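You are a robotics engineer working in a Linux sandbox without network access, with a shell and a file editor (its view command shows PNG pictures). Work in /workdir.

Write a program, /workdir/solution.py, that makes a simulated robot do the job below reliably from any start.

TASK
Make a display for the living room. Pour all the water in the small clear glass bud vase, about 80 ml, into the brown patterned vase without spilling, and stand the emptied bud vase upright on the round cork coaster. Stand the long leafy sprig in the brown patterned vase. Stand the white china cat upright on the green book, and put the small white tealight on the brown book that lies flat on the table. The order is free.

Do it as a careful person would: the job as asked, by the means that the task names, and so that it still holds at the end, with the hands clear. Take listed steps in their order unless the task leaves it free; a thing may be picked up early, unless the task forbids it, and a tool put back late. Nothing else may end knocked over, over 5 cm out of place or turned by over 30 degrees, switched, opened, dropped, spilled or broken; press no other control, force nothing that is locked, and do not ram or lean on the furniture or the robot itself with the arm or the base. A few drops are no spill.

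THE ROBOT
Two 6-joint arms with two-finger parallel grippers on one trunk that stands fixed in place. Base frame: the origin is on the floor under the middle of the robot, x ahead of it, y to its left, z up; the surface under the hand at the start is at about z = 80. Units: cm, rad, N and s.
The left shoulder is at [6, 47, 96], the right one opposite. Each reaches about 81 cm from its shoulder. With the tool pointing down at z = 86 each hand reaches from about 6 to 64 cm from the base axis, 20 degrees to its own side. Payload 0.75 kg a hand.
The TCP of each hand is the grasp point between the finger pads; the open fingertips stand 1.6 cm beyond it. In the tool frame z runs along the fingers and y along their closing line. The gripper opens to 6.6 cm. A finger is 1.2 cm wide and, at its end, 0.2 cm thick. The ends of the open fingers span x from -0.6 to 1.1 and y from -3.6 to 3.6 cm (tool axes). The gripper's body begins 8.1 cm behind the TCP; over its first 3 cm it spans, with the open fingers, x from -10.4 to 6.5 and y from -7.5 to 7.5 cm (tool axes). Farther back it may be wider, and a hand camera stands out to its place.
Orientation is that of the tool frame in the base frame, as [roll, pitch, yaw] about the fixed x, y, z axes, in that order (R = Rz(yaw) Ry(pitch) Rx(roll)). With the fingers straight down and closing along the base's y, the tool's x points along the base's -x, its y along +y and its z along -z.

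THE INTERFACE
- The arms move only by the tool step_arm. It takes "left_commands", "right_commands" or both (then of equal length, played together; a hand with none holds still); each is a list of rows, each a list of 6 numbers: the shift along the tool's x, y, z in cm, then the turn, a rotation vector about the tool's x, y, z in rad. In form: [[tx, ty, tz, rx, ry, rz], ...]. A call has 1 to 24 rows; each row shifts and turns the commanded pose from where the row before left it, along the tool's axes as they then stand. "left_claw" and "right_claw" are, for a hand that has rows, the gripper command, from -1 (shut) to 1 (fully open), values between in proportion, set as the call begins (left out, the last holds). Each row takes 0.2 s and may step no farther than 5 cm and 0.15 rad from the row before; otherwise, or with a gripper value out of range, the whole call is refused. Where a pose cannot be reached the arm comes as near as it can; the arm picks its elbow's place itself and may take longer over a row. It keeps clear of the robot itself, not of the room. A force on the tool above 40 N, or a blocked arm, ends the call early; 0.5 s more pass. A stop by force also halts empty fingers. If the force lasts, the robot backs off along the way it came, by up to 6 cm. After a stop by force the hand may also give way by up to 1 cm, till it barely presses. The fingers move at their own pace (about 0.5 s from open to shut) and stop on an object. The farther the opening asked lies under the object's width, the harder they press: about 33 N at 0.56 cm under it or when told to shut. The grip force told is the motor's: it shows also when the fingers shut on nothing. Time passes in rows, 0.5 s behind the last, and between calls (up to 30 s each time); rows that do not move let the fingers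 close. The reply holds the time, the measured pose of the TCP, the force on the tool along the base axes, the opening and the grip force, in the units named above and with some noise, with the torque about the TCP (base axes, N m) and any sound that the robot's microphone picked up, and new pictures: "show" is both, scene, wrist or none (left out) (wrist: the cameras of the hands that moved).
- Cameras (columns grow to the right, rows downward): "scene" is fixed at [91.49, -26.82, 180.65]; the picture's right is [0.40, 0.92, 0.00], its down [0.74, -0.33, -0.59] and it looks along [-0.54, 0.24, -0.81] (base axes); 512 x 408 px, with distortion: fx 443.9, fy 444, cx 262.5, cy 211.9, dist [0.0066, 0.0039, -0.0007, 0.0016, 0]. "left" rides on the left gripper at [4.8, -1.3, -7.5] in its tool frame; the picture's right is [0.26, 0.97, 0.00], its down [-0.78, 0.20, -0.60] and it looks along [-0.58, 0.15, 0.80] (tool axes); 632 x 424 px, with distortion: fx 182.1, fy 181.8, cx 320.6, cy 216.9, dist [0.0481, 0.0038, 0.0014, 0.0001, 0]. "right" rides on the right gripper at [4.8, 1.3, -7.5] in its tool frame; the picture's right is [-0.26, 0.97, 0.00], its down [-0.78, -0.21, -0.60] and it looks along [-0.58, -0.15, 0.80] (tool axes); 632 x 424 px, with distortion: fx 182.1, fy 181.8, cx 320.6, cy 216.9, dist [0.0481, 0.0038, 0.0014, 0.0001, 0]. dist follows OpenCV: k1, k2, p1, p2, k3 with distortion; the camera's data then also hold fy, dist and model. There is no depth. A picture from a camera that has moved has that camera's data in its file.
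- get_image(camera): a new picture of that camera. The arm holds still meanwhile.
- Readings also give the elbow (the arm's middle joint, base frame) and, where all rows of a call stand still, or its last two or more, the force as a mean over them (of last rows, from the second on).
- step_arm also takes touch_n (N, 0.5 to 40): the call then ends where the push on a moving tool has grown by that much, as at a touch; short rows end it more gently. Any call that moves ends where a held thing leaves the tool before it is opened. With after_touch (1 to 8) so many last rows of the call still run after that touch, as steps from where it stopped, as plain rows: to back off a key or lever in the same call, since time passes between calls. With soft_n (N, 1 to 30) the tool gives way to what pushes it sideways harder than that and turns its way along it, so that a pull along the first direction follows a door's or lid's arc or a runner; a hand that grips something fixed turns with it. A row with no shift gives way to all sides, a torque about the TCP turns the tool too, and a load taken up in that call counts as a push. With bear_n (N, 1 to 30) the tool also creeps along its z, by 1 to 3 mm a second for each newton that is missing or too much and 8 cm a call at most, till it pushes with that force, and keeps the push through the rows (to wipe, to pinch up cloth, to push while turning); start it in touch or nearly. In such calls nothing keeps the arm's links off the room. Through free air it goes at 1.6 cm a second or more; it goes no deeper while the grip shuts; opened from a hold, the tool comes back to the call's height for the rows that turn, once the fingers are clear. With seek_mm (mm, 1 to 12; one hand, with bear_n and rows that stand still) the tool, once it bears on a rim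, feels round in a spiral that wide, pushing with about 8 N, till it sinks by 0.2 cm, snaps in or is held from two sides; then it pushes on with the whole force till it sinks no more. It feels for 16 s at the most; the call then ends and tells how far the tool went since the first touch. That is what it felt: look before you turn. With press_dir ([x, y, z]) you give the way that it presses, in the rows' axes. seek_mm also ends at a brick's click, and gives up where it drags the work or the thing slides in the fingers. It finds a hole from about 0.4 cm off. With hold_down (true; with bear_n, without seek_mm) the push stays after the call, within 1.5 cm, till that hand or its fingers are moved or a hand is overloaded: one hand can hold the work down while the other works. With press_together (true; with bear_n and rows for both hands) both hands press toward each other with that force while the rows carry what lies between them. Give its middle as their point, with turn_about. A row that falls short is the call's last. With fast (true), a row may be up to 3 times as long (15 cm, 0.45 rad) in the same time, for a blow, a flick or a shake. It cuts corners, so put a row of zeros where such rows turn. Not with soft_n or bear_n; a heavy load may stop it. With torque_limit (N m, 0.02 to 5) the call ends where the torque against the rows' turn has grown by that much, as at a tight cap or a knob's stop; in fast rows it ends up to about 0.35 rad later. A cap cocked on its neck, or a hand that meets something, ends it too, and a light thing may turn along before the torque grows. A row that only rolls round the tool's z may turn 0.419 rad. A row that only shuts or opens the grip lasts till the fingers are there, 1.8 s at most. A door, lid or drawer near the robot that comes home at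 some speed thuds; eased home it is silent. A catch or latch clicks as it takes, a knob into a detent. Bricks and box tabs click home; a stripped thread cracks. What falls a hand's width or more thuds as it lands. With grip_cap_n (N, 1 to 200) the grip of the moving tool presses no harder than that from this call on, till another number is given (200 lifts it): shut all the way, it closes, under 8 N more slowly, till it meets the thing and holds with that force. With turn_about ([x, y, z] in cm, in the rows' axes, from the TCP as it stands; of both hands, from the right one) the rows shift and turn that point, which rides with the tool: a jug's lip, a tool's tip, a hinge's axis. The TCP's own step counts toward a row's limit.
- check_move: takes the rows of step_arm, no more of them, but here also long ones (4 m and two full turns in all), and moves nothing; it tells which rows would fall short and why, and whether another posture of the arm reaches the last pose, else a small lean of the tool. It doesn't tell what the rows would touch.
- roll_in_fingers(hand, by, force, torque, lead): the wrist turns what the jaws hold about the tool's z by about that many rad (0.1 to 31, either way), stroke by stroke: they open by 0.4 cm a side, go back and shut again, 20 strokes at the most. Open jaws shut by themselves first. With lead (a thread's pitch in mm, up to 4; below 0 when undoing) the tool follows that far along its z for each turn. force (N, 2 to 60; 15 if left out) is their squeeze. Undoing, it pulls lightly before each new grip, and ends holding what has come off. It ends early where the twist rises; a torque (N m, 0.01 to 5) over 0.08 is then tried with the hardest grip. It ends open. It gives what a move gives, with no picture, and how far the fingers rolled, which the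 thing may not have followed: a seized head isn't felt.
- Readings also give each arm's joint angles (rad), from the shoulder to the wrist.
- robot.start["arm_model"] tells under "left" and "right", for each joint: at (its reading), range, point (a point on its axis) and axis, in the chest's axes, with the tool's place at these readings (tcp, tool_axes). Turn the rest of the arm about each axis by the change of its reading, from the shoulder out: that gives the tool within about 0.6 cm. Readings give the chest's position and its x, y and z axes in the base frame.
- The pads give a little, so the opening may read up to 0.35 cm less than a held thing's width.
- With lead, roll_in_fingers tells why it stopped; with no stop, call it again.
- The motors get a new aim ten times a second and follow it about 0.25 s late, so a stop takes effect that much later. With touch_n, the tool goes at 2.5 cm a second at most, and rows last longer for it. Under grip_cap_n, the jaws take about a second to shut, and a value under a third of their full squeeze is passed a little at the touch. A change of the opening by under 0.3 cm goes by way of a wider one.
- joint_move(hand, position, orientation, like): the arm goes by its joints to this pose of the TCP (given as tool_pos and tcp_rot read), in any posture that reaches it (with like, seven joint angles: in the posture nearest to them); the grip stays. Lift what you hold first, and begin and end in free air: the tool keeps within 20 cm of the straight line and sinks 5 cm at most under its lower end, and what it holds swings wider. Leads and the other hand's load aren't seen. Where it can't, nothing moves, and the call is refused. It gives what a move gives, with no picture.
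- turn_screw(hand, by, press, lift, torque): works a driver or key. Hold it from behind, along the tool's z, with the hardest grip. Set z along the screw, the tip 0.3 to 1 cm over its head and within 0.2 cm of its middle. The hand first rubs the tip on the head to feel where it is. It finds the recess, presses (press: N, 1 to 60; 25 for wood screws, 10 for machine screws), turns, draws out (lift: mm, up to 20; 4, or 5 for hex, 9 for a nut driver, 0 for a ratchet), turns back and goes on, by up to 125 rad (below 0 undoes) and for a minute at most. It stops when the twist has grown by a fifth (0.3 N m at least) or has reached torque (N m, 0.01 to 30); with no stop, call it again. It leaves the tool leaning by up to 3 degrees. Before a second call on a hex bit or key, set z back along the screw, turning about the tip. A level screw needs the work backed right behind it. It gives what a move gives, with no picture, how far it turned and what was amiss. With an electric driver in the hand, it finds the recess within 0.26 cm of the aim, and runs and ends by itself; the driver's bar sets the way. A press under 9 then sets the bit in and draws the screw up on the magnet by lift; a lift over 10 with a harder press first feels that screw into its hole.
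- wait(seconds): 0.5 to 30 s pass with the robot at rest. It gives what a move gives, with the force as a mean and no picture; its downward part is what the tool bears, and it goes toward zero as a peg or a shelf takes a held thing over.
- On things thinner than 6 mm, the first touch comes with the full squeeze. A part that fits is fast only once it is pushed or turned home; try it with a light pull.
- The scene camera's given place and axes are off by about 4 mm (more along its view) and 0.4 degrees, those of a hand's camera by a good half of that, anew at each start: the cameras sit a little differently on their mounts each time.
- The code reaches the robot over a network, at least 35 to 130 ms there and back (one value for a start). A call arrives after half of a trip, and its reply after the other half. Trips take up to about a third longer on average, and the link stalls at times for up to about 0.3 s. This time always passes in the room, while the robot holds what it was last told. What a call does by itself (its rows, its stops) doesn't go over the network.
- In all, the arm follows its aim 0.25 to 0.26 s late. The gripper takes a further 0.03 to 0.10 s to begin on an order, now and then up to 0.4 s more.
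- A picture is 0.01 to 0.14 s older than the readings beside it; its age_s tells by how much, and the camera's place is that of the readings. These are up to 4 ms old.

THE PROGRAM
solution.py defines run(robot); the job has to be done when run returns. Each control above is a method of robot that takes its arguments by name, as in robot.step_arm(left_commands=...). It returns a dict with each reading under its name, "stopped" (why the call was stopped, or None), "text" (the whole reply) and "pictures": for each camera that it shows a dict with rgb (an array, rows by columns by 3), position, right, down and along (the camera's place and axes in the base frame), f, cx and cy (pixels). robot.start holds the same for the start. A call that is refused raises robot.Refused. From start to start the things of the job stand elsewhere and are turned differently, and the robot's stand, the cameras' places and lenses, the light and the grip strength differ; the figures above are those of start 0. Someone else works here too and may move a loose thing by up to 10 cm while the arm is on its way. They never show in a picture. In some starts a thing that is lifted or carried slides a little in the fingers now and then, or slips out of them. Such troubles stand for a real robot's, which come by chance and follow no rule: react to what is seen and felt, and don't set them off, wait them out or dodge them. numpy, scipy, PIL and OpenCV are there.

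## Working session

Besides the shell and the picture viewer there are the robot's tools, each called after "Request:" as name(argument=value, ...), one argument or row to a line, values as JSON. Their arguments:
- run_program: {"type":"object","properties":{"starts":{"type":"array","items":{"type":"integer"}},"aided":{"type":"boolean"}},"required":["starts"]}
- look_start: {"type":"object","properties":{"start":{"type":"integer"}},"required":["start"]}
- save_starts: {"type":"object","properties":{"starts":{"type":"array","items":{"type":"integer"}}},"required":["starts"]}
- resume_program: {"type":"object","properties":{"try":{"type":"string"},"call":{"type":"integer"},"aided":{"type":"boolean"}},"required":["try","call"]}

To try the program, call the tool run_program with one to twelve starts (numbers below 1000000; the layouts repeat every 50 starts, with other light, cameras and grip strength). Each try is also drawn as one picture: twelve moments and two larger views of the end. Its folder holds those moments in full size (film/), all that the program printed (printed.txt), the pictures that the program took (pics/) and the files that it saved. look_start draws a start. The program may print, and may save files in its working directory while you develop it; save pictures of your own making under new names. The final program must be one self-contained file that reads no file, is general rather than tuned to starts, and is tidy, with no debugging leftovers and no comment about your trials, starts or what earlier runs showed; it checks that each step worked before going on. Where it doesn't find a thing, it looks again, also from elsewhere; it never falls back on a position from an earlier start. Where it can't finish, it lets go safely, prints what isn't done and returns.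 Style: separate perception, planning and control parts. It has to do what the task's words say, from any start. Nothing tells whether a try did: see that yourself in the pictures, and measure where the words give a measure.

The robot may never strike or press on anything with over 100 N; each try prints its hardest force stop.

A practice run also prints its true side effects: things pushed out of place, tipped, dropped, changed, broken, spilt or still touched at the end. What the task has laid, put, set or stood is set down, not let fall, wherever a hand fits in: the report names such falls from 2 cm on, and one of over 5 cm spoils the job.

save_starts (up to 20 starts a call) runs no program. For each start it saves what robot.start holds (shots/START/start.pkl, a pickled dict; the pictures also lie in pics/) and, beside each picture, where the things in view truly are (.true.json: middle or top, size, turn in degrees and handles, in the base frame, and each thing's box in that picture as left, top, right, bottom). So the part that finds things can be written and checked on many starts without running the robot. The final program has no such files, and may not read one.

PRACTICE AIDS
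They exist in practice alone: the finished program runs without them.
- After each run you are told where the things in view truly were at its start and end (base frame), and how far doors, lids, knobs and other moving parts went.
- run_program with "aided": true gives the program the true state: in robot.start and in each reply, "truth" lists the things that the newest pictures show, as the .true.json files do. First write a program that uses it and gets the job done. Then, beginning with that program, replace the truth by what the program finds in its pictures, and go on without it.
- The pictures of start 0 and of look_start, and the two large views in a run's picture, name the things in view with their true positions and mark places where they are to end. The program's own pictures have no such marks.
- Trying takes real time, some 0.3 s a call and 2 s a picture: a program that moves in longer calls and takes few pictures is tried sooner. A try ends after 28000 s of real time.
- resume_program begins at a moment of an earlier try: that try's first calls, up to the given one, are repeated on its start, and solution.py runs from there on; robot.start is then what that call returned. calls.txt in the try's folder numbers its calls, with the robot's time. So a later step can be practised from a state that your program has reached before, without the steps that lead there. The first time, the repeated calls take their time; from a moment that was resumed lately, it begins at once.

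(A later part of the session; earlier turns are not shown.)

```bash
cd /workdir && cat src/c_finding.py src/c_world.py
```

```text
# =====================================================================================
# Perception: finding a thing by matching its outline and colour in several pictures
# =====================================================================================

# Colours against that of the table's wood, as logs: brightness, red over green, green over blue.
COLOUR_WEIGHTS = np.array([0.25, 1.0, 1.0], np.float32)
TINTS = {name: COLOUR_WEIGHTS * np.array(tint, np.float32) for name, tint in {
    "white": (0.4, -0.24, -0.27), "cork": (0.3, -0.01, 0.06), "shade": (-1.1, 0.06, 0.18),
    "green book": (-0.15, -0.4, 0.0), "brown book": (-0.3, 0.13, 0.02), "leaf": (-0.45, -0.43, 0.18),
    "stem": (-0.5, -0.1, 0.05)}.items()}
LEVELS = 5


def colours(rgb):
    red, green, blue = np.moveaxis(np.log(blur(rgb.astype(np.float32), 0.7) + 8), -1, 0)
    return np.stack([(red + green + blue) / 3, red - green, green - blue], -1) * COLOUR_WEIGHTS


def wood_colour(views):
    """The colour that most of the table has in these pictures."""
    grid = level_grid((33, 62), (-26, 20), 1.0, TABLE)
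    found = [sample(colours(view.rgb), view.project(grid))[sample(view.free, view.project(grid), False) > 0]
             for view in views]
    return np.median(np.concatenate(found), 0)


class Pyramid:
    """An image at several degrees of blur, laid side by side so that one look-up serves them all."""

    def __init__(self, image):
        levels = [image]
        for _ in range(LEVELS - 1):
            levels.append(cv2.pyrDown(levels[-1]))
        self.starts = np.r_[0, np.cumsum([level.shape[1] + 2 for level in levels[:-1]])]
        self.sheet = np.concatenate([cv2.copyMakeBorder(level, 0, len(image) - len(level), 0, 2, cv2.BORDER_REPLICATE)
                                     for level in levels], 1)

    def sample(self, pixels, spread):
        level = np.clip(np.log2(spread / 0.9), 0, LEVELS - 1).astype(int)
        scaled = pixels / 2.0**level[..., None]
        scaled[..., 0] += self.starts[level]
        return sample(self.sheet, scaled)


def prepare(view, wood):
    """Give a view its pyramids: of the colours, and of the direction of lines as a doubled angle."""
    image = colours(view.rgb) - wood
    gy, gx = np.gradient(image * np.float32([4, 0.7, 0.7]), axis=(0, 1))
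    strength = (gx * gx + gy * gy).sum(-1, keepdims=True) + 0.02**2
    lines = np.stack([(gx * gx - gy * gy).sum(-1), 2 * (gx * gy).sum(-1)], -1) / strength
    view.pyramids = Pyramid(image), Pyramid(blur(lines, 0.7))
    return view


@dataclass
class Marks:
    """Where a thing should show in a picture, in its own axes.

    With a tint and tangents they are edges that have the tint on their left; with only a tint,
    spots of that colour; with only tangents, lines of any colour.
    """

    tint: str
    points: np.ndarray
    tangents: np.ndarray = None
    weights: np.ndarray = 1.0


def circle(tint, height, radius, count, weight=1.0):
    outward = heading(np.linspace(0, 2 * np.pi, count, endpoint=False))
    return Marks(tint, radius * outward + height * UP, np.cross(UP, outward), weight / count)


def disc(tint, height, radius, weight=1.0):
    return Marks(tint, rings(np.array([[height, radius / 2], [height, radius]]), 5), None, weight / 10)


def polyline(tint, corners, spacing, weight=1.0):
    steps = np.diff(corners, axis=0)
    gone = np.r_[0, np.cumsum(norm(steps))]
    at = np.arange(spacing / 2, gone[-1], spacing)
    piece = np.searchsorted(gone, at) - 1
    tangents = unit(steps)[piece]
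    return Marks(tint, corners[piece] + (at - gone[piece])[:, None] * tangents, tangents, weight / len(at))


def profile_outline(profile, eyes, spacing, weight=1.0):
    """The two flanks of a round thing as seen from each eye."""
    heights = np.arange(profile[0, 0] + spacing / 2, profile[-1, 0], spacing)
    radii = np.interp(heights, *profile.T)
    slopes = np.gradient(radii, heights)
    cosines = (radii - slopes * (heights - eyes[:, 2:])) / np.maximum(norm(eyes[:, :2]), 1e-3)[:, None]
    angles = np.arccos(np.clip(cosines, -1, 1))
    outward = heading(bearing(eyes)[:, None] + np.concatenate([angles, -angles], 1))
    heights, radii, slopes, cosines = (np.tile(v, 2) for v in (heights, radii, slopes, cosines))
    points = radii[:, None] * outward + heights[:, None] * UP
    tangents = unit(np.cross(outward - slopes[:, None] * UP, points - eyes[:, None]))
    return Marks(None, points, tangents, weight / len(heights) * np.sqrt(np.clip(1 - cosines**2, 0, 1)))


def balls_outline(tint, balls, eye, weight=1.0):
    """The outline of a cluster of balls as seen from one eye."""
    centres, radii = balls[:, None, :3], balls[:, None, 3:]
    rays = unit(centres - eye)
    across = unit(np.cross(rays, [0.3, 0.1, 0.95]))
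    angles = np.linspace(0, 2 * np.pi, 14, endpoint=False)[:, None]
    outward = np.cos(angles) * across + np.sin(angles) * np.cross(rays, across)
    points = (centres + radii * outward).reshape(-1, 3)
    gaps = norm(np.cross(unit(points - eye)[:, None], balls[:, :3] - eye)) - balls[:, 3]
    own = np.repeat(np.arange(len(balls)), len(angles))
    gaps[np.arange(len(points)), own] = 0
    keep = gaps.min(1) > -0.02
    lengths = balls[own, 3] * keep
    return Marks(tint, points[keep], np.cross(outward, rays).reshape(-1, 3)[keep], weight * lengths[keep] / lengths.sum())


def stem_outline(eye, width, weight=1.0):
    """Both sides of the bare stem, and the lack of them beyond its end."""
    along = np.r_[np.arange(-2.75, 3, 0.5), np.arange(3.5, BARE_STEM, 1.0)]
    across = unit(np.cross(UP, eye))
    weights = np.where(along < 0, -0.5, 1.0) * weight / (2 * len(along))
    return Marks("stem", np.concatenate([along[:, None] * UP + side * width * across for side in (1, -1)]),
                 np.repeat([UP, -UP], len(along), 0), np.tile(weights, 2))


def gist(name, eyes, blur_size):
    """Marks that show a thing from afar and do not depend on how it is turned."""
    if name == "bud vase":
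        return [profile_outline(BUD, eyes, 1.5), circle(None, *BUD[-1], 8, 0.6), circle(None, *BUD[1], 10, 0.4)]
    if name == "vase":
        return [circle("shade", VASE[-1, 0], VASE_MOUTH, 10, 0.5), disc("shade", VASE[-1, 0], 1.2, 0.5)]
    if name == "cat":
        return [Marks("white", np.linspace(3.5, 9, 6)[:, None] * UP, None, 1 / 6)]
    if name == "sprig":
        return [disc("leaf", 0.5, 2.2)]
    if name in BOOKS:
        return [disc(name, BOOK[2], 6.5)]
    tint, (height, radius) = "white" if name == "tealight" else "cork", ROUND[name][-1]
    return [circle(tint, height, radius, 10, 0.6), disc(tint, height, 0.6 * radius, 0.4)]


def outline(name, eyes, blur_size):
    """All the marks of a thing; `eyes` are the camera's places in its axes, one for each pose tried."""
    eye = eyes.mean(0)
    if name == "bud vase":
        wall = BUD - [0, GLASS_WALL / 2]
        return [profile_outline(wall, eyes, 0.5), circle(None, *BUD[-1], 16, 0.4), circle(None, *wall[1], 24, 0.2)]
    if name == "vase":
        return [circle("shade", VASE[-1, 0], VASE_MOUTH, 24, 0.7), disc("shade", VASE[-1, 0], 1.2, 0.2),
                profile_outline(VASE, eyes, 0.8, 0.6)]
    if name == "cat":
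        return [balls_outline("white", CAT, eye, 0.8), Marks("white", CAT[::3, :3], None, 0.2 / len(CAT[::3]))]
    if name == "sprig":
        return [stem_outline(eye, np.hypot(STEM_RADIUS, 0.8 * blur_size), 0.6),
                polyline("leaf", LEAVES if eye[1] < 0 else LEAVES[::-1], 0.7, 0.4),
                Marks("leaf", 0.5 * (LEAVES + LEAVES.mean(0)), None, 0.1 / len(LEAVES))]
    if name in BOOKS:
        corners = BOOK * [[0.5, 0.5, 1], [-0.5, 0.5, 1], [-0.5, -0.5, 1], [0.5, -0.5, 1], [0.5, 0.5, 1]]
        return [polyline(name, corners, 1.5, 0.45), polyline(None, corners, 1.5, 0.45), disc(name, BOOK[2], 6.5, 0.1)]
    tint, (height, radius) = "white" if name == "tealight" else "cork", ROUND[name][-1]
    return [circle(tint, height, radius, 24, 0.75), disc(tint, height, 0.6 * radius, 0.25)]


def evidence(view, horizon, marks, poses, tolerance):
    """For each pose: how much one picture speaks for the marks, and how much of them it shows."""
    points = poses.place(marks.points)
    pixels, size = view.project(points), view.pixel_size(points)
    spread = np.maximum(tolerance / size, 1.2)
    distance = norm(points - view.position)
    weights = marks.weights / (1 + (size / 0.25)**2)
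    tones, lines = view.pyramids
    if marks.tangents is None:
        tint = TINTS[marks.tint]
        value = 1.2 * np.exp(-1.7 * ((tones.sample(pixels, spread) - tint)**2).sum(-1) / (tint @ tint)) - 0.2
        probes = [pixels]
    else:
        along = unit(view.project(poses.place(marks.points + 0.05 * marks.tangents)) - pixels)
        left = along[..., ::-1] * [1, -1]
        probes = [pixels + spread[..., None] * left, pixels - spread[..., None] * left]
        if marks.tint is None:
            doubled = np.stack([left[..., 0]**2 - left[..., 1]**2, 2 * left[..., 0] * left[..., 1]], -1)
            value = (lines.sample(pixels, spread) * doubled).sum(-1)
        else:
            tint, step = TINTS[marks.tint], tones.sample(probes[0], spread) - tones.sample(probes[1], spread)
            value = step @ unit(tint) / np.sqrt((step**2).sum(-1) + 0.4 * (tint @ tint))
    for probe in probes:
        weights = weights * (sample(horizon, probe, False) > distance)
    return (weights * value).sum(-1), np.maximum(weights, 0).sum(-1)


@dataclass
class Sighting:
    """A thing's likeliest pose; `score` is near 1 for a perfect match, `shown` counts whole good views of it."""

    pose: Pose
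    score: float
    shown: float


class Matcher:
    """Rates poses of one thing against some pictures, in which other things may hide it."""

    def __init__(self, name, views, others):
        self.name, self.views = name, views
        self.horizons = [view.horizon.copy() for view in views]
        for view, horizon in zip(views, self.horizons):
            for other, pose in others.items():
                if other in ("vase", "cat", "sprig") and other != name:
                    view.hide(horizon, pose.place(LEAVES if other == "sprig" else surface(other)), 1)

    def rate(self, poses, tolerance, marks_of=outline):
        """Score and `shown` for many poses, which may be off by about `tolerance`."""
        total, shown = np.zeros((2, len(poses.position)))
        for view, horizon in zip(self.views, self.horizons):
            eyes = poses.inverse().place(view.position)[:, 0]
            blur_size = max(tolerance, 1.2 * view.pixel_size(poses.position.mean(0)))
            for marks in marks_of(self.name, eyes, blur_size):
                found = evidence(view, horizon, marks, poses, tolerance)
                total, shown = total + found[0], shown + found[1]
        return total / (shown + 0.15), shown

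    def climb(self, vary, start, pull, tolerances=(0.5, 0.25, 0.12, 0.06)):
        """Climb to the best pose. `vary` makes poses from rows of numbers, each about a shift in cm.

        `pull` holds the numbers near zero where the pictures say little about them.
        """
        moves = np.stack(combinations(*[[0, -1, 1]] * len(start)), -1)
        moves, values = moves[np.abs(moves).sum(1) <= 2], np.array(start, float)
        for tolerance in tolerances:
            for _ in range(6):
                tried = values + 0.7 * tolerance * moves
                scores, shown = self.rate(vary(tried), max(tolerance, 0.1))
                best = np.argmax(scores - (pull * tried**2).sum(1))
                values = tried[best]
                if best == 0:
                    break
        return Sighting(vary(values[None])[0], scores[best], shown[best])

    def resting(self, pose, pull=0.0):
        """Refine the pose of a thing that rests on something level."""
        points = pose.place(surface(self.name))
        pivot = points.mean(0)
        lever = norm((points - pivot)[:, :2]).mean()

        def vary(rows):
            spin = turn(2, rows[:, 2:].sum(1) / lever)
            return Pose(pivot + np.c_[rows[:, :2], 0 * rows[:, 0]] + spin @ (pose.position - pivot), spin @ pose.axes)

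        return self.climb(vary, np.zeros(2 if self.name in ROUND else 3), pull)

    def held(self, pose, pivot):
        """Refine the pose of a thing that may have slid along its own axis and tipped about `pivot`."""
        lever = 15.0 if self.name == "sprig" else 8.0

        def vary(rows):
            tip = from_rotvec(rows[:, 3:] @ pose.axes[:, :2].T / lever)
            return Pose(pivot + (tip @ (pose.position - pivot + rows[:, :3] @ pose.axes.T)[..., None])[..., 0],
                        tip @ pose.axes)

        pull = np.array([0.08, 0.08, 0.015, 0.015, 0.015])
        tips = np.arange(-4, 4.1, 1.0) if self.name == "sprig" else [0]
        seeds = np.stack(combinations([0], [0], np.arange(-3, 1.6, 0.75), tips, tips), -1)
        scores = self.rate(vary(seeds), 0.5)[0] - (0.3 * pull * seeds**2).sum(1)
        return self.climb(vary, seeds[scores.argmax()], pull)

    def guesses(self, spot):
        """Poses that put the thing's gist near a spot, in groups that are turned alike."""
        if self.name in ROUND:
            reach, step, yaws = 0.6, 0.6, [0.0]
        elif self.name in BOOKS:
            reach, step, yaws = 3.0, 1.0, degrees(0, 180, 7.5)
        else:
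            reach, step, yaws = (1.6, 0.8, degrees(0, 360, 20)) if self.name == "cat" else (2.4, 0.8, degrees(0, 360, 5))
        spots = spot + level_grid((-reach, reach + 0.1), (-reach, reach + 0.1), step, 0).reshape(-1, 3)
        groups = [standing(spots, yaw) for yaw in yaws]
        if self.name == "sprig":
            return [group * Pose(np.array([0, LEAVES[:, 2].mean(), STEM_HEIGHT]), turn(0, np.pi / 2)) for group in groups]
        return groups

    def search(self, spots, count=3):
        """The best match at the likeliest few of some spots."""
        scores = self.rate(standing(spots), 0.6, gist)[0]
        sightings = []
        while len(sightings) < count and scores.max() > (0.5 * sightings[0].score if sightings else -1):
            spot = spots[scores.argmax()]
            fits, group = max(((self.rate(group, 0.6)[0], group) for group in self.guesses(spot)),
                              key=lambda rated: rated[0].max())
            pose = group[fits.argmax()]
            sides_up = [pose, pose * standing(np.zeros(3), np.pi)] if self.name == "sprig" else [pose]
            sightings.append(max((self.resting(start) for start in sides_up), key=lambda sighting: sighting.score))
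            scores[norm(spots - spot) < (8 if self.name in BOOKS + ("sprig",) else 3)] = -1
        return max(sightings, key=lambda sighting: sighting.score)


# =====================================================================================
# Perception: what is known of the things
# =====================================================================================

# The score from which a match counts as the thing, in the order in which they are looked for.
FOUND = {"vase": 0.38, "green book": 0.42, "brown book": 0.36, "cat": 0.28, "tealight": 0.5, "coaster": 0.4,
         "sprig": 0.3, "bud vase": 0.3}
WATER_LINE = 0.33
LEAVES_SEEN = 0.25
WORK_AREA = (24.0, 72.0), (-56.0, 52.0)
GOALS = {"cat": "green book", "tealight": "brown book", "bud vase": "coaster"}


@dataclass
class Load:
    """A thing in the fingers: its pose in tool axes, and the pose from which it was picked up."""

    name: str
    pose: Pose
    origin: Pose


class World:
    """Where the things rest, how the held ones sit in the fingers, and which ones have gone missing."""

    def __init__(self, calibration):
        self.calibration = calibration
        self.things, self.loads, self.missing = {}, {}, set(FOUND)
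        self.woods, self.bare, self.planted = {}, None, False

    def learn(self, views):
        """Take in the first pictures of the table: its colour, its bare places and the things on it."""
        self.woods = {source: wood_colour([view for view in views if view.source == source])
                      for source in ("scene",) + SIDES}
        self.bare = self.bare_spots(views)
        for name in FOUND:
            self.search(name, views)

    def holder(self, name):
        return next((side for side, load in self.loads.items() if load.name == name), None)

    def tool(self, side, joints):
        return Pose(*self.calibration.chains[side].forward(joints[side]))

    def pose_of(self, name, joints):
        side = self.holder(name)
        return self.things[name] if side is None else self.tool(side, joints) * self.loads[side].pose

    def matcher(self, name, views):
        for view in views:
            if view.pyramids is None:
                prepare(view, self.woods[view.source])
        held = {load.name: self.pose_of(load.name, views[-1].joints) for load in self.loads.values()}
        return Matcher(name, views, {**self.things, **held})

    def top_of(self, name):
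        """The middle of the upper side of a book, the coaster or the vase."""
        return self.things[name].position + (BOOK[2] if name in BOOKS else ROUND[name][-1, 0]) * UP

    def over(self, support, points, margin=0.0):
        """Which of the points lie over a book or the coaster, by a margin."""
        local = self.things[support].inverse().place(points)[:, :2]
        if support in BOOKS:
            return np.all(np.abs(local) < BOOK[:2] / 2 - margin, 1)
        return norm(local) < ROUND[support][-1, 1] - margin

    def spots(self, name, reach):
        """Places where a thing could rest within reach of where it was, or anywhere if that isn't known."""
        spots = level_grid(*WORK_AREA, 1.5 if name in BOOKS else 0.8, TABLE).reshape(-1, 3)
        if name in self.things and np.isfinite(reach):
            middle = self.things[name].place(LEAVES.mean(0) if name == "sprig" else np.zeros(3))[0]
            distances = norm((spots - middle)[:, :2])
            spots = spots[distances < distances.min() + reach]
        for other, pose in self.things.items():
            if other == name or other in self.missing:
                continue
            if other in GOALS.values() and name not in GOALS.values():
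                spots[self.over(other, spots), 2] = self.top_of(other)[2]
            elif other in ("vase", "cat", "tealight") and name not in GOALS.values():
                spots = spots[norm((spots - pose.position)[:, :2]) > (6.0 if other == "vase" else 3.0)]
        return spots

    def search(self, name, views, reach=np.inf):
        """Look for a missing thing; tell whether it was found."""
        sighting = self.matcher(name, views).search(self.spots(name, reach))
        if sighting.score >= FOUND[name]:
            self.things[name] = sighting.pose
            self.missing.discard(name)
        return name not in self.missing

    def follow(self, name, views, measure):
        """Check that a resting thing is still there, else find it nearby. With `measure`, refine its pose."""
        matcher = self.matcher(name, views)
        here = matcher.resting(self.things[name], pull=0.08)
        if here.score < FOUND[name] + 0.08 and here.shown > 0.25:
            there = matcher.search(self.spots(name, 13.0))
            if there.score > max(FOUND[name], here.score + 0.1):
                here, measure = there, True
            elif here.score < 0.7 * FOUND[name]:
                self.missing.add(name)
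        if here.score >= FOUND[name]:
            self.missing.discard(name)
        if measure and here.score >= 0.7 * FOUND[name]:
            self.things[name] = here.pose

    def follow_load(self, side, views):
        """Measure how a held thing sits in the fingers."""
        load, tool = self.loads[side], self.tool(side, views[-1].joints)
        sighting = self.matcher(load.name, views).held(tool * load.pose, tool.place(PAD)[0])
        if sighting.score >= 0.7 * FOUND[load.name]:
            load.pose = tool.inverse() * sighting.pose
            self.missing.discard(load.name)
        else:
            self.missing.add(load.name)

    def observe(self, views, focus):
        """Check everything against new pictures, measure the things in `focus`, and tell how far any has moved."""
        before = {**self.things, **{load.name: load.pose for load in self.loads.values()}}
        for side, load in self.loads.items():
            if load.name in focus:
                self.follow_load(side, views)
        for name in self.things:
            self.follow(name, views, name in focus)
        after = {**self.things, **{load.name: load.pose for load in self.loads.values()}}
        return max(apart(name, before[name], after[name]) for name in before)

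    def drop(self, side, joints):
        """Note that a load has left the fingers: it is missing, somewhere under the hand."""
        load = self.loads[side]
        middle = surface(load.name).mean(0)
        shift = (self.pose_of(load.name, joints).place(middle) - load.origin.place(middle))[0] * [1, 1, 0]
        del self.loads[side]
        if self.holder(load.name) is None:
            self.things[load.name] = load.origin.shifted(shift)
            self.missing.add(load.name)

    def at_goal(self, name):
        """Whether a thing was last seen upright, well within the thing that it belongs on."""
        if name not in self.things or GOALS[name] not in self.things or name in self.missing:
            return False
        foot = self.things[name].position
        return bool(self.over(GOALS[name], foot, 3.0)[0]) and abs(foot[2] - self.top_of(GOALS[name])[2]) < 0.3

    def water_line(self, views):
        """How plainly the pictures show a water level in the held bud vase."""
        pose = self.pose_of("bud vase", views[-1].joints)
        levels = standing(pose.place(np.arange(2.0, 4.5, 0.15)[:, None] * UP))
        ring = circle(None, 0.0, BUD[:, 1].max() - 2 * GLASS_WALL, 32)
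        return self.matcher("bud vase", views).rate(levels, 0.15, lambda *_: [ring])[0].max()

    def leaves_over_vase(self, views):
        """How plainly the pictures show the sprig's leaves standing out of the vase."""
        middle = self.top_of("vase") + (LEAVES[:, 2].mean() - VASE_DEPTH) * UP
        spots = level_grid(*(middle[:2, None] + [-4, 4.1]), 0.8, middle[2]).reshape(-1, 3)
        column = Marks("leaf", np.linspace(-3, 3, 7)[:, None] * UP, None, 1 / 7)
        return self.matcher("sprig", views).rate(standing(spots), 0.4, lambda *_: [column])[0].max()

    def bare_spots(self, views):
        """Places on the table where the pictures show nothing but wood, away from its edges."""
        grid = level_grid(*WORK_AREA, 1.0, TABLE)
        wood = np.zeros(grid.shape[:2], np.uint8)
        for view in views:
            pixels = view.project(grid)
            tone = sample(colours(view.rgb) - self.woods[view.source], pixels)
            wood += (norm(tone) < 0.09) & (sample(view.free, pixels, False) > 0)
        roomy = cv2.erode((wood > 0).astype(np.uint8), np.ones((9, 9), np.uint8), borderValue=0)
        return grid[::2, ::2][roomy[::2, ::2] > 0]
```

```bash
cd /workdir && cat src/d_planning.py 
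```

```text
# =====================================================================================
# Planning: the robot's shape, clearance and paths
# =====================================================================================

# Boxes (x, y and z ranges): in tool axes from the TCP, and in link or forearm axes from the wrist.
HAND_BOXES = [((-3.4, 3.2), (-7.5, 7.5), (-10.6, -7.6)), ((3.0, 6.5), (-2.6, 2.6), (-10.6, -7.0)),
              ((-11.3, -3.0), (-2.4, 2.4), (-14.0, -9.0)), ((-3.2, 3.2), (-3.2, 3.2), (-13.5, -10.6))]
LINK_BOXES = [((-3.6, 2.2), (-3.0, 3.0), (-1.5, 7.0))]
FOREARM_BOXES = [((-2.6, 2.6), (-3.3, 3.3), (-13.0, 1.5)), ((-2.6, 2.6), (-2.6, 2.6), (-32.0, -13.0))]
UPPER_ARM_BOX = ((-3.5, 3.5), (-4.5, 4.5), (-8.0, 33.0))
HAND_POINTS = np.concatenate([box_points(box, 2.4) for box in HAND_BOXES])
LINK_POINTS = np.concatenate([box_points(box, 3.0) for box in LINK_BOXES])
FOREARM_POINTS = np.concatenate([box_points(box, 3.5) for box in FOREARM_BOXES])


def finger_section(z, opening, sign):
    low, high, thickness = (np.interp(-z, -FINGER[:, 0], FINGER[:, k]) for k in (1, 2, 3))
    return np.array([[x, sign * (opening / 2 + y), z] for x in (low, high) for y in (0.0, thickness)])


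def finger_pieces(opening):
    """Both fingers as convex pieces, each given by its corners in tool axes."""
    return [np.concatenate([finger_section(a, opening, sign), finger_section(b, opening, sign)])
            for sign in (-1, 1) for a, b in zip(FINGER[:-1, 0], FINGER[1:, 0])]


def finger_points(opening):
    return np.concatenate([finger_section(z, opening, sign) for sign in (-1, 1) for z in np.linspace(1.6, -7, 8)])


def arm_boxes(chain, q):
    """The arm and the gripper's body as boxes, each with the pose in whose axes it is given."""
    _, wrist, forearm, link, tool = chain.frames(q)
    upper = turn(2, q[0]) @ turn(1, q[1] + 0.1)
    groups = ((HAND_BOXES, wrist + HAND * tool[:, 2], tool), (LINK_BOXES, wrist, link),
              (FOREARM_BOXES, wrist, forearm), ([UPPER_ARM_BOX], chain.shoulder, upper))
    return [(Pose(origin, axes), box) for boxes, origin, axes in groups for box in boxes]


class Column:
    """An upright round obstacle, given by its foot and its radius at a list of heights."""

    def __init__(self, foot, profile):
        self.foot, self.profile = np.array(foot, np.float32), np.array(profile, float)

    def distance(self, points):
        heights, radii = self.profile.T
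        x, y, z = np.moveaxis(points - self.foot, -1, 0)
        beside, above = np.sqrt(x * x + y * y) - np.interp(z, heights, radii), z - heights[-1]
        return np.where((beside > 0) & (above > 0), np.sqrt(beside**2 + above**2), np.maximum(beside, above))


class Block:
    """An obstacle shaped like a box, given in the axes of a pose."""

    def __init__(self, pose, box):
        self.half_size = np.ptp(box, axis=1).astype(np.float32) / 2
        self.middle, self.axes = pose.place(np.mean(box, 1))[0].astype(np.float32), pose.axes.astype(np.float32)

    def distance(self, points):
        x, y, z = np.moveaxis(np.abs((points - self.middle) @ self.axes) - self.half_size, -1, 0)
        return np.maximum(np.maximum(x, y), z)


def block(*box):
    return Block(standing(np.zeros(3)), box)


def obstacle(name, pose):
    """The room that a thing takes up."""
    if name in ROUND and pose.axes[2, 2] > 0.98:
        return Column(pose.position, ROUND[name])
    points = surface(name)
    return Block(pose, np.c_[points.min(0), points.max(0)])


class Group:
    """Several obstacles kept at a further distance; points that are far from all of them are rated quickly."""

    def __init__(self, blocks, margin):
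        self.blocks, self.margin = blocks, margin
        corners = np.array([shape.middle + sign * np.abs(shape.axes) @ shape.half_size
                            for shape in blocks for sign in (-1, 1)])
        self.bounds = block(*np.c_[corners.min(0), corners.max(0)])

    def distance(self, points):
        found = self.bounds.distance(points)
        near = found < 3 + self.margin
        found[near] = np.min([shape.distance(points[near]) for shape in self.blocks], 0)
        return found - self.margin


class Space:
    """What one arm has to keep clear of, with the opening of its fingers and what they hold.

    The fingers and the load may come right down to the `obstacles` named in `touchable`.
    """

    def __init__(self, chain, obstacles, opening, load=(), touchable=()):
        self.chain, self.obstacles, self.touchable = chain, obstacles, touchable
        self.tips = np.concatenate([finger_points(opening), np.reshape(load, (-1, 3))])

    def clearance(self, q):
        """The least distance to any obstacle for each row of joint angles; -inf if out of reach."""
        q = np.reshape(q, (-1, 6))
        least = np.full(len(q), -np.inf)
        valid = np.flatnonzero(np.isfinite(q).all(1))
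        for first in range(0, len(valid), 100):
            rows = valid[first:first + 100]
            _, wrist, forearm, link, tool = self.chain.frames(q[rows])
            tcp = wrist + HAND * tool[..., 2]
            parts = ((self.tips, tcp, tool), (HAND_POINTS, tcp, tool), (LINK_POINTS, wrist, link),
                     (FOREARM_POINTS, wrist, forearm))
            points = np.concatenate([Pose(origin, axes).place(local) for local, origin, axes in parts], 1)
            points = points.astype(np.float32)
            least[rows] = np.min([shape.distance(points[:, len(self.tips) * (name in self.touchable):]).min(1)
                                  for name, shape in self.obstacles.items()], 0)
        return least

    def rate(self, tools, bend, enough=2.0):
        """Joint angles for tool poses, and a cost: 0 is easy and well clear, inf cannot be done."""
        q = self.chain.inverse(*tools, bend)
        clearance = self.clearance(q)
        margin = np.minimum(np.minimum(q - JOINT_LOW, JOINT_HIGH - q).min(-1), np.abs(q[:, 4]) - STRAIGHT_WRIST)
        cost = (np.maximum(0, enough - clearance)**2 + 0.15 * np.abs(q[:, 3]) + 0.03 * np.abs(q[:, 5])
                + 4 * np.maximum(0, 0.25 - margin) + 3 * np.maximum(0, 0.55 - q[:, 2]))
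        return q, np.where((clearance > 0.4) & (margin > 0.04), cost, np.inf)


def travel(chain, a, b):
    """A measure in cm of how far the hand goes between joint angles."""
    change = np.abs(np.asarray(b) - a)
    return np.maximum(norm(chain.forward(b)[0] - chain.forward(a)[0]), (change * [30, 30, 30, 12, 16, 10]).max(-1))


def wrist_corners(a, b):
    """Way points from `a` toward `b` that keep the forearm's twist while the wrist passes through straight."""
    if a[4] * b[4] >= 0:
        return [a]
    shares = np.clip((1.3 * STRAIGHT_WRIST * np.sign([a[4], b[4]]) - a[4]) / (b[4] - a[4]), 0, 1)
    corners = a + shares[:, None] * (b - a)
    corners[:, 3] = a[3] if shares[0] == 0 else b[3] if shares[1] == 1 else corners[:, 3].mean()
    return [a, *corners]


def elbow_corners(a, b):
    """Way points from `a` toward `b` that turn a stretched arm's shoulder and elbow in turn, lifting first."""
    if (b[1] - a[1]) * (b[2] - a[2]) >= 0 or min(a[2], b[2]) >= STRETCHED:
        return [a]
    first, last = a + np.clip((np.minimum([a[2], b[2]], STRETCHED) - a[2]) / (b[2] - a[2]), 0, 1)[:, None] * (b - a)
    corner = (first + last) / 2
    corner[1:3] = np.minimum(first, last)[1:3]
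    return [a, first, corner, last]


def joint_path(chain, points, spacing=1.5):
    """A dense path through joint angles that the robot can follow."""
    for corners in (elbow_corners, wrist_corners):
        points = [q for a, b in zip(points[:-1], points[1:]) for q in corners(a, b)] + [points[-1]]
    return np.concatenate([np.linspace(a, b, 2 + int(travel(chain, a, b) / spacing))
                           for a, b in zip(points[:-1], points[1:])])


def tool_path(chain, tools, bend):
    """Joint angles through a dense list of poses, or None if the arm cannot follow them smoothly."""
    path = chain.inverse(*tools, bend)
    return path if np.abs(np.diff(path, axis=0)).max() < 0.3 else None


def tool_line(chain, q, goal, spacing=0.5):
    """Joint angles along a straight line of the TCP from `q` to a pose, or None."""
    position, axes = chain.forward(q)
    shift, rotation = goal.position - position, to_rotvec(goal.axes @ axes.T)
    share = np.linspace(0, 1, 2 + int(max(norm(shift), 15 * norm(rotation)) / spacing))[:, None]
    return tool_path(chain, Pose(position + share * shift, from_rotvec(share * rotation) @ axes), bend_of(q))


def plan_transit(space, start, goal, upright=None, wanted=2.5, needed=0.5):
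    """A joint path with the best clearance that a search over one or two way points finds, or None.

    `upright` is the axis of a load, in tool axes, that is to be carried level and low.
    """
    chain, rng = space.chain, np.random.default_rng(0)
    ends = space.clearance([start, goal])
    ceiling = chain.forward(np.array([start, goal]))[0][:, 2].max() + 3

    def rate(points, floor):
        path = joint_path(chain, points)
        gone = np.r_[0, np.cumsum(travel(chain, path[:-1], path[1:]))]
        cost = 0.004 * gone[-1]
        if upright is not None:
            positions, axes = chain.forward(path)
            tilts = np.arccos(np.clip((axes @ upright)[:, 2], -1, 1))
            cost += 8 * max(0.0, tilts.max() - max(0.15, tilts[0])) + 0.04 * max(0.0, positions[:, 2].max() - ceiling)
        if -cost <= floor:
            return -np.inf, -np.inf, path
        due = np.minimum(wanted, np.minimum(ends[0] + 0.3 * gone, ends[1] + 0.3 * (gone[-1] - gone)))
        for stride in (5, 1):
            found = space.clearance(path[::stride])
            score = min(0.0, (found - due[::stride]).min()) - cost
            if score <= floor:
                return -np.inf, -np.inf, path
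        return score, (found - np.minimum(due - 0.2, needed)).min(), path

    def way_point(share, spread):
        q = start + share * (goal - start)
        position, axes = chain.forward(q)
        if upright is not None:
            axes = swing(axes @ upright, UP) @ axes
        rise = 12 if upright is None else rng.uniform(0, 12)
        shifted = position + spread * (rng.normal(size=3) * [7, 7, rise / 2] + rise * UP - 6 * heading(q[0]))
        axes = turn(2, chain.outward(shifted) - chain.outward(position) + spread * rng.normal() * 0.3) @ axes
        return chain.inverse(shifted, axes, bend_of(q))

    best = rate([start, goal], -np.inf)
    enough = -0.2 - 0.007 * travel(chain, start, goal)
    for attempt in range(600):
        if best[0] > enough or (attempt > 120 and best[1] >= 0 and best[0] > enough - 0.006 * attempt):
            break
        shares = [rng.uniform(0, 1)] if attempt % 2 else [rng.uniform(0, 0.3), rng.uniform(0.7, 1)]
        vias = [way_point(share, rng.uniform(0.02, 0.4 + min(1.0, attempt / 60))) for share in shares]
        if np.isfinite(vias).all():
            best = max(best, rate([start, *vias, goal], best[0]), key=lambda rated: rated[0])
    return best[2] if best[1] >= 0 else None
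```

```bash
cd /workdir && cat src/d_plans.py 
```

```text
# =====================================================================================
# Planning: grasps, places, the pour and viewpoints
# =====================================================================================

@dataclass(frozen=True)
class Handling:
    """How wide the fingers open for a thing, what they read when holding it, from how far they come, its kg."""

    opening: float
    widths: tuple
    standoff: float
    mass: float


HANDLING = {"cat": Handling(6.6, (3.3, 5.0), 5.0, 0.15), "tealight": Handling(6.0, (3.2, 4.1), 5.0, 0.02),
            "bud vase": Handling(5.0, (1.0, 2.5), 7.0, 0.16), "sprig": Handling(2.0, (0.2, 0.9), 4.0, 0.02)}
LIFT = 4.5
POUR_TILTS = degrees(0, 143, 2)
INSERT_STEPS = 45


def pinch(point, axes, pad=PAD):
    """Tool poses that bring a spot between the pads to a point."""
    return Pose(point - axes @ pad, axes)


def withdrawn(name, tools, distance):
    """Tool poses drawn away from a grasp: backward from the bud vase or a sprig in the air, else upward."""
    if name == "bud vase" or (name == "sprig" and tools.position[..., 2].min() > TABLE + 6):
        return tools.backed(distance)
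    return tools.shifted(distance * UP)


def cat_grasps(chain, cat):
    """From above on the head, with the jaws on its front and back or on its sides."""
    closing, lean = combinations(degrees(0, 360, 90), degrees(-50, 51, 10))
    axes = cat.axes @ turn(2, closing - np.pi / 2) @ turn(1, np.pi - lean)
    return pinch(cat.place(CAT_HEAD + [0, 0, 0.2])[0], axes, PAD * [1, 0, 0]), 0.6 * lean**2 + 0.2 * np.cos(closing)**2


def tealight_grasps(chain, tealight):
    yaw, pitch, roll = combinations(degrees(-90, 91, 10), degrees(35, 91, 5), [0, np.pi])
    axes = tool_axes(chain.outward(tealight.position) + yaw, pitch, roll)
    return pinch(tealight.position + 0.9 * UP, axes, [0.37, 0, 0.9]), np.pi / 2 - pitch + 0.3 * np.abs(yaw)


def bud_grasps(chain, bud):
    """From the side, low on the neck."""
    yaw, pitch = combinations(degrees(-70, 71, 10), degrees(15, 51, 5))
    axes = tool_axes(chain.outward(bud.position) + yaw, pitch)
    return pinch(bud.position + 10.2 * UP, axes, PAD * [1, 0, 0]), 1.5 * np.abs(pitch - 0.4) + 0.3 * np.abs(yaw)


def stem_grasps(chain, sprig, distances=(BARE_STEM - 2.3,), leans=degrees(-20, 56, 5)):
    """At these distances from the stem's end, with the fingertips down on what it lies on."""
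    along, lean, tip, flip = combinations(distances, leans, degrees(-30, 31, 5), [0, np.pi])
    axes = turn(2, bearing(-sprig.axes[:, 2])) @ turn(0, tip) @ turn(1, np.pi - lean) @ turn(2, flip)
    corners = np.concatenate([finger_section(1.6, 2 * STEM_RADIUS, sign) for sign in (-1, 1)])
    tools = pinch(sprig.position + along[:, None] * sprig.axes[:, 2], axes, [0.37, 0, 1.4])
    sunk = sprig.position[2] - STEM_HEIGHT - tools.place(corners)[..., 2].min(1)
    return tools.shifted(sunk[:, None] * UP), 10 * tip**2 + lean**2 + 8 * np.minimum(lean, 0)**2


def stem_end_grasps(chain, sprig):
    return stem_grasps(chain, sprig, (2.5, 4.5), degrees(-55, 21, 5))


def offered_stem_grasps(chain, sprig):
    """Just under the leaves of a sprig that the other hand holds out."""
    lean, tip, side, flip = combinations(degrees(0, 41, 10), degrees(-40, 41, 10), [0, np.pi], [0, np.pi])
    axes = sprig.axes @ turn(2, side + tip + np.pi / 2) @ turn(1, np.pi / 2 + lean) @ turn(2, flip)
    return pinch(sprig.place((BARE_STEM - 2.3) * UP)[0], axes, [0.37, 0, 0.6]), 2 * tip**2 + lean**2


GRASPS = {"cat": cat_grasps, "tealight": tealight_grasps, "bud vase": bud_grasps, "sprig": stem_grasps}


def upright_rests(feet):
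    """Poses that stand a thing on any of these feet, turned any way."""
    feet, yaws = np.atleast_2d(feet), degrees(0, 360, 10)
    return standing(np.repeat(feet, len(yaws), 0), np.tile(yaws, len(feet)))


def pour_path(mouth, held, tool_heading, way):
    """Tool poses that tip the bud vase through POUR_TILTS over a vase's mouth.

    It turns about the level line along `tool_heading`, to one side or the other.
    """
    tilt = POUR_TILTS[:, None]
    keys = np.array([[0, 11, 1.5], [30, 7, 2.8], [55, 2.6, 2.7], [64, 1.7, 2.2], [76, 1.0, 1.3], [90, 0.8, 0.9],
                     [142, 0.2, 0.8]])
    short, above = (np.interp(tilt, np.radians(keys[:, 0]), keys[:, k]) for k in (1, 2))
    axis = way * heading(np.array(tool_heading))
    toward = np.cross(axis, UP)
    upright = swing(held.axes[:, 2], UP)
    axes = from_rotvec(tilt * axis) @ turn(2, tool_heading - bearing(upright[:, 2])) @ upright
    lip = mouth + above * UP - short * toward - BUD[-1, 1] * (np.cos(tilt) * toward - np.sin(tilt) * UP)
    return pinch(lip, axes, held.place(BUD[-1, 0] * UP)[0])


def insert_path(mouth, held, tool_heading, lean):
    """Tool poses that lower the sprig's cut end down the middle of a vase, righting the sprig on the way."""
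    depth = min(VASE_DEPTH - 0.4, held.inverse().place(PAD + [0, 0, 1])[0, 2] - 0.6)
    below = np.linspace(-4.0, depth, INSERT_STEPS)
    tilt = np.minimum(lean, np.arctan2(0.9, np.maximum(below, 0)))
    forward = turn(2, tool_heading - bearing(held.axes[2]))
    axes = from_rotvec(-tilt[:, None] * heading(np.array(tool_heading + np.pi / 2))) @ forward
    return Pose(mouth - below[:, None] * UP, axes) * held.inverse()


@dataclass
class Plan:
    """The joint angles in free air from which an action starts, and what was chosen for it."""

    cost: float
    side: str
    start: np.ndarray
    choice: object = None


def cheapest(plans):
    return min((plan for plan in plans if plan is not None and np.isfinite(plan.cost)),
               key=lambda plan: plan.cost, default=None)


class Planner:
    """Chooses actions from what the world holds and from where the arms stand.

    A `use` is one of the methods that plan what a hand does with a load: given the side, the
    load and the bend of the wrist, it gives a plan or None.
    """

    def __init__(self, arms, world):
        self.arms, self.world = arms, world

    def space(self, side, opening, load=None, touchable=(), floor=TABLE, other_joints=None):
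        world, other = self.world, self.arms[OTHER[side]]
        obstacles = {name: obstacle(name, pose) for name, pose in world.things.items()
                     if load is None or name != load.name}
        obstacles["table"] = block((20, 130), (-100, 100), (0, floor if world.things else TABLE + VASE[-1, 0]))
        obstacles["far side"] = block((76, 130), (-100, 100), (0, 110))
        obstacles["stand"] = block((-20, 20), (-60, 60), (0, 83.5))
        obstacles["shoulder"] = Column(at_height(NOMINAL[side].shoulder, TABLE), [(0, 9), (12, 8), (20, 6)])
        if world.planted:
            obstacles["leaves"] = Column(world.top_of("vase"), [(0, 3), (3, 6), (SPRIG_LENGTH - VASE_DEPTH + 1, 7)])
        q = other.joints if other_joints is None else other_joints
        tool, reach = Pose(*other.chain.forward(q)), other.opening / 2
        boxes = arm_boxes(other.chain, q) + [(tool, ((-2, 2.5), (-reach - 2, reach + 2), (-8, 1.6)))]
        obstacles["other arm"] = Group([Block(*box) for box in boxes], 1.0)
        if other.side in world.loads:
            obstacles[world.loads[other.side].name] = obstacle(world.loads[other.side].name, tool * world.loads[other.side].pose)
        points = () if load is None else load.pose.place(surface(load.name))
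        return Space(self.arms[side].chain, obstacles, opening, points, touchable)

    def carrying(self, side, load, **options):
        return self.space(side, np.mean(HANDLING[load.name].widths), load, **options)

    def detour(self, side, q):
        return 0.015 * travel(self.arms[side].chain, self.arms[side].joints, np.nan_to_num(q))

    def transit(self, side, goal):
        """A joint path to a goal that stays above whatever small things may lie on the table."""
        arm, load = self.arms[side], self.world.loads.get(side)
        upright = None if load is None or load.name == "sprig" else load.pose.axes[:, 2]
        return plan_transit(self.space(side, arm.opening, load, floor=TABLE + BOOK[2]), arm.joints, goal, upright)

    def rate_grasps(self, side, name, thing, grasps, **options):
        """The candidate grasps that the arm can reach, the best first, as plans that choose a load."""
        handling, plans = HANDLING[name], []
        tools, costs = grasps(self.arms[side].chain, thing)
        space = self.space(side, handling.opening, touchable=("table", name) + tuple(
            support for support in GOALS.values() if thing.position[2] > TABLE + 0.5), **options)
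        for bend in (1.0, -1.0):
            total = costs + space.rate(tools, bend)[1]
            good = np.flatnonzero(np.isfinite(total))
            if len(good):
                starts, more = space.rate(withdrawn(name, tools[good], handling.standoff), bend, 1.0)
                more = more + space.rate(tools[good].shifted(LIFT * UP), bend, 1.0)[1]
                plans += [Plan(total[k] + 0.3 * extra, side, start, Load(name, tools[k].inverse() * thing, thing))
                          for k, start, extra in zip(good, starts, more) if np.isfinite(extra)]
        return sorted(plans, key=lambda plan: plan.cost)

    def useful(self, plans, use, enough=4, most=50):
        """The best of some grasps, counting in what can be done with the load afterwards."""
        found = []
        for plan in plans[:most // 2] + plans[most // 2::1 + len(plans) // most * 2]:
            then = use(plan.side, plan.choice, bend_of(plan.start))
            if then is not None:
                found.append(replace(plan, cost=plan.cost + 0.7 * then.cost))
                if len(found) == enough:
                    break
        return cheapest(found)

    def grasp(self, name, use, grasps, sides=SIDES):
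        thing = self.world.pose_of(name, {side: arm.joints for side, arm in self.arms.items()})
        return cheapest(self.useful(self.rate_grasps(side, name, thing, grasps), use) for side in sides)

    def placement(self, side, load, bend, rests, costs=0.0):
        """Choose one of some poses in which the load could be set down."""
        touchable = ("table",) + tuple(support for support in GOALS.values() if rests.position[0, 2] > TABLE + 0.5)
        space = self.space(side, HANDLING[load.name].opening, load, touchable)
        tools = rests * load.pose.inverse()
        rise = max(3.0, TABLE + LIFT - rests.position[0, 2])
        starts, above = space.rate(tools.shifted(rise * UP), bend)
        leaving = space.chain.inverse(*withdrawn(load.name, tools, HANDLING[load.name].standoff), bend)
        costs = costs + space.rate(tools, bend)[1] + 0.3 * above + self.detour(side, starts)
        best = np.where(np.isfinite(leaving).all(1), costs, np.inf).argmin()
        return cheapest([Plan(costs[best], side, starts[best], rests[best])])

    def to_goal(self, side, load, bend):
        return self.placement(side, load, bend, upright_rests(self.world.top_of(GOALS[load.name])))

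    def to_origin(self, side, load, bend):
        rests = load.origin[None] if load.name == "sprig" else upright_rests(load.origin.position)
        return self.placement(side, load, bend, rests)

    def to_middle(self, side, load, bend):
        """Set the load down where the table is bare, both arms reach well and nothing stands close."""
        spots = self.world.bare
        gaps = [obstacle(name, pose).distance(spots + UP) for name, pose in self.world.things.items() if name != load.name]
        costs = (0.2 * np.max([norm(spots - chain.shoulder) for chain in NOMINAL.values()], 0)
                 + 0.3 * np.maximum(0, 12 - norm(spots - self.world.things["vase"].position)))
        costs = np.where((np.min(gaps, 0) > 5) & (norm(spots - load.origin.position) > 6), costs, np.inf)
        best = np.argsort(costs)[:20]
        rests = upright_rests(spots[best])
        return self.placement(side, load, bend, rests, np.repeat(costs[best], len(rests.position) // len(best)))

    def pour_joints(self, side, load, bend, choice):
        """The joint path of a pour and how well it clears everything, or None."""
        path = tool_path(self.arms[side].chain, pour_path(self.world.top_of("vase"), load.pose, *choice), bend)
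        if path is None:
            return None, 0.0
        close, clear = (self.carrying(side, load, touchable=names).clearance(path[::3]).min() for names in ((), ("vase",)))
        return (path if close > 0.2 and clear > 0.8 else None), clear

    def pour(self, side, load, bend):
        plans, outward = [], self.arms[side].chain.outward(self.world.top_of("vase"))
        for choice in zip(*combinations(outward + degrees(-70, 71, 10), [1, -1])):
            path, clear = self.pour_joints(side, load, bend, choice)
            if path is not None:
                steps = np.abs(np.diff(path, axis=0))
                margin = np.minimum(path - JOINT_LOW, JOINT_HIGH - path).min()
                cost = (max(0, 2.5 - clear)**2 + 0.1 * steps.sum() + 3 * steps.max() + 4 * max(0, 0.25 - margin)
                        + 3 * max(0, 0.5 - np.abs(path[:, 4]).min()) + 2 * max(0, STRETCHED - path[:, 2].min()))
                plans.append(Plan(cost + 0.5 * self.detour(side, path[0]), side, path[0], choice))
        return cheapest(plans)

    def pour_and_place(self, side, load, bend):
        plan = self.pour(side, load, bend)
        if plan is None:
            return None
        then = self.to_goal(side, load, bend) if "coaster" in self.world.things else None
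        return replace(plan, cost=plan.cost + (5.0 if then is None else then.cost))

    def insertion(self, side, load, bend):
        mouth, space = self.world.top_of("vase"), self.carrying(side, load, touchable=("vase", "table"))
        plans = []
        for choice in zip(*combinations(space.chain.outward(mouth) + degrees(-75, 76, 15), degrees(0, 31, 10))):
            tools = insert_path(mouth, load.pose, *choice)
            path = tool_path(space.chain, tools, bend)
            if path is not None and tool_line(space.chain, path[-1], tools[-1].backed(6.0)) is not None:
                cost = space.rate(tools[::11], bend)[1].max() + 3 * max(0, STRETCHED - path[:, 2].min()) + choice[1]
                plans.append(Plan(cost + 0.5 * self.detour(side, path[0]), side, path[0], choice))
        return cheapest(plans)

    def offer(self, side, load, bend):
        """Hold the sprig out level, so that the other hand can take it and stand it in the vase."""
        x, y, z, yaw, roll = combinations([32, 39, 46], [2, 8, 14], [101, 106], degrees(-30, 31, 30), degrees(-40, 41, 20))
        axes = turn(2, INWARD[side] * np.pi / 2 + yaw) @ turn(1, np.pi / 2) @ turn(2, roll + np.pi / 2)
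        if (load.origin.axes[2, 1] > 0) != (axes[:, 2, 1].mean() > 0):
            axes = axes @ turn(2, np.pi)
        poses = Pose(np.c_[x, -INWARD[side] * y, z], axes)
        starts, costs = self.carrying(side, load).rate(poses * load.pose.inverse(), bend, 4.0)
        costs = costs + 0.3 * self.detour(side, starts)
        for k in np.argsort(costs)[:6]:
            if np.isfinite(costs[k]):
                takes = self.rate_grasps(OTHER[side], "sprig", poses[k], offered_stem_grasps, other_joints=starts[k])
                if takes and takes[0].cost < 3:
                    return Plan(costs[k] + takes[0].cost, side, starts[k])
        return None

    def viewpoint(self, side, target, distance, pitch, yaw=0.0):
        """Joint angles that aim the hand's camera at a target, about from this distance and direction."""
        arm = self.arms[side]
        far, down, turned = combinations(distance * np.array([0.8, 1, 1.2]), pitch + degrees(-20, 21, 10),
                                         yaw + degrees(-30, 31, 10))
        axes = tool_axes(arm.chain.outward(target) + turned, down)
        tools = pinch(target - far[:, None] * axes[..., 2], axes, HAND_CAMERA)
        wish = 3 * np.abs(far / distance - 1) + 2 * np.abs(down - pitch) + 2 * np.abs(turned - yaw)
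        space = self.space(side, FULL_OPENING, floor=TABLE + BUD[-1, 0])
        plans = []
        for bend in (1.0, -1.0):
            starts, costs = space.rate(tools, bend, 3.0)
            costs = costs + wish + 0.3 * self.detour(side, starts) + 3 * np.maximum(0, STRETCHED - np.nan_to_num(starts[:, 2]))
            plans.append(Plan(costs.min(), side, starts[costs.argmin()]))
        return cheapest(plans)

    def posture(self, side, x, y, z, pitch, roll, yaw):
        """Joint angles for a pose that is mirrored between the arms; its angles are in degrees."""
        position, sign = np.array([x, -INWARD[side] * y, z], float), INWARD[side]
        axes = tool_axes(NOMINAL[side].outward(position) + sign * np.radians(yaw), np.radians(pitch), sign * np.radians(roll))
        options = [NOMINAL[side].inverse(position, axes, bend) for bend in (1.0, -1.0)]
        return min(options, key=lambda q: np.nan_to_num(abs(q[3]), nan=np.inf))
```

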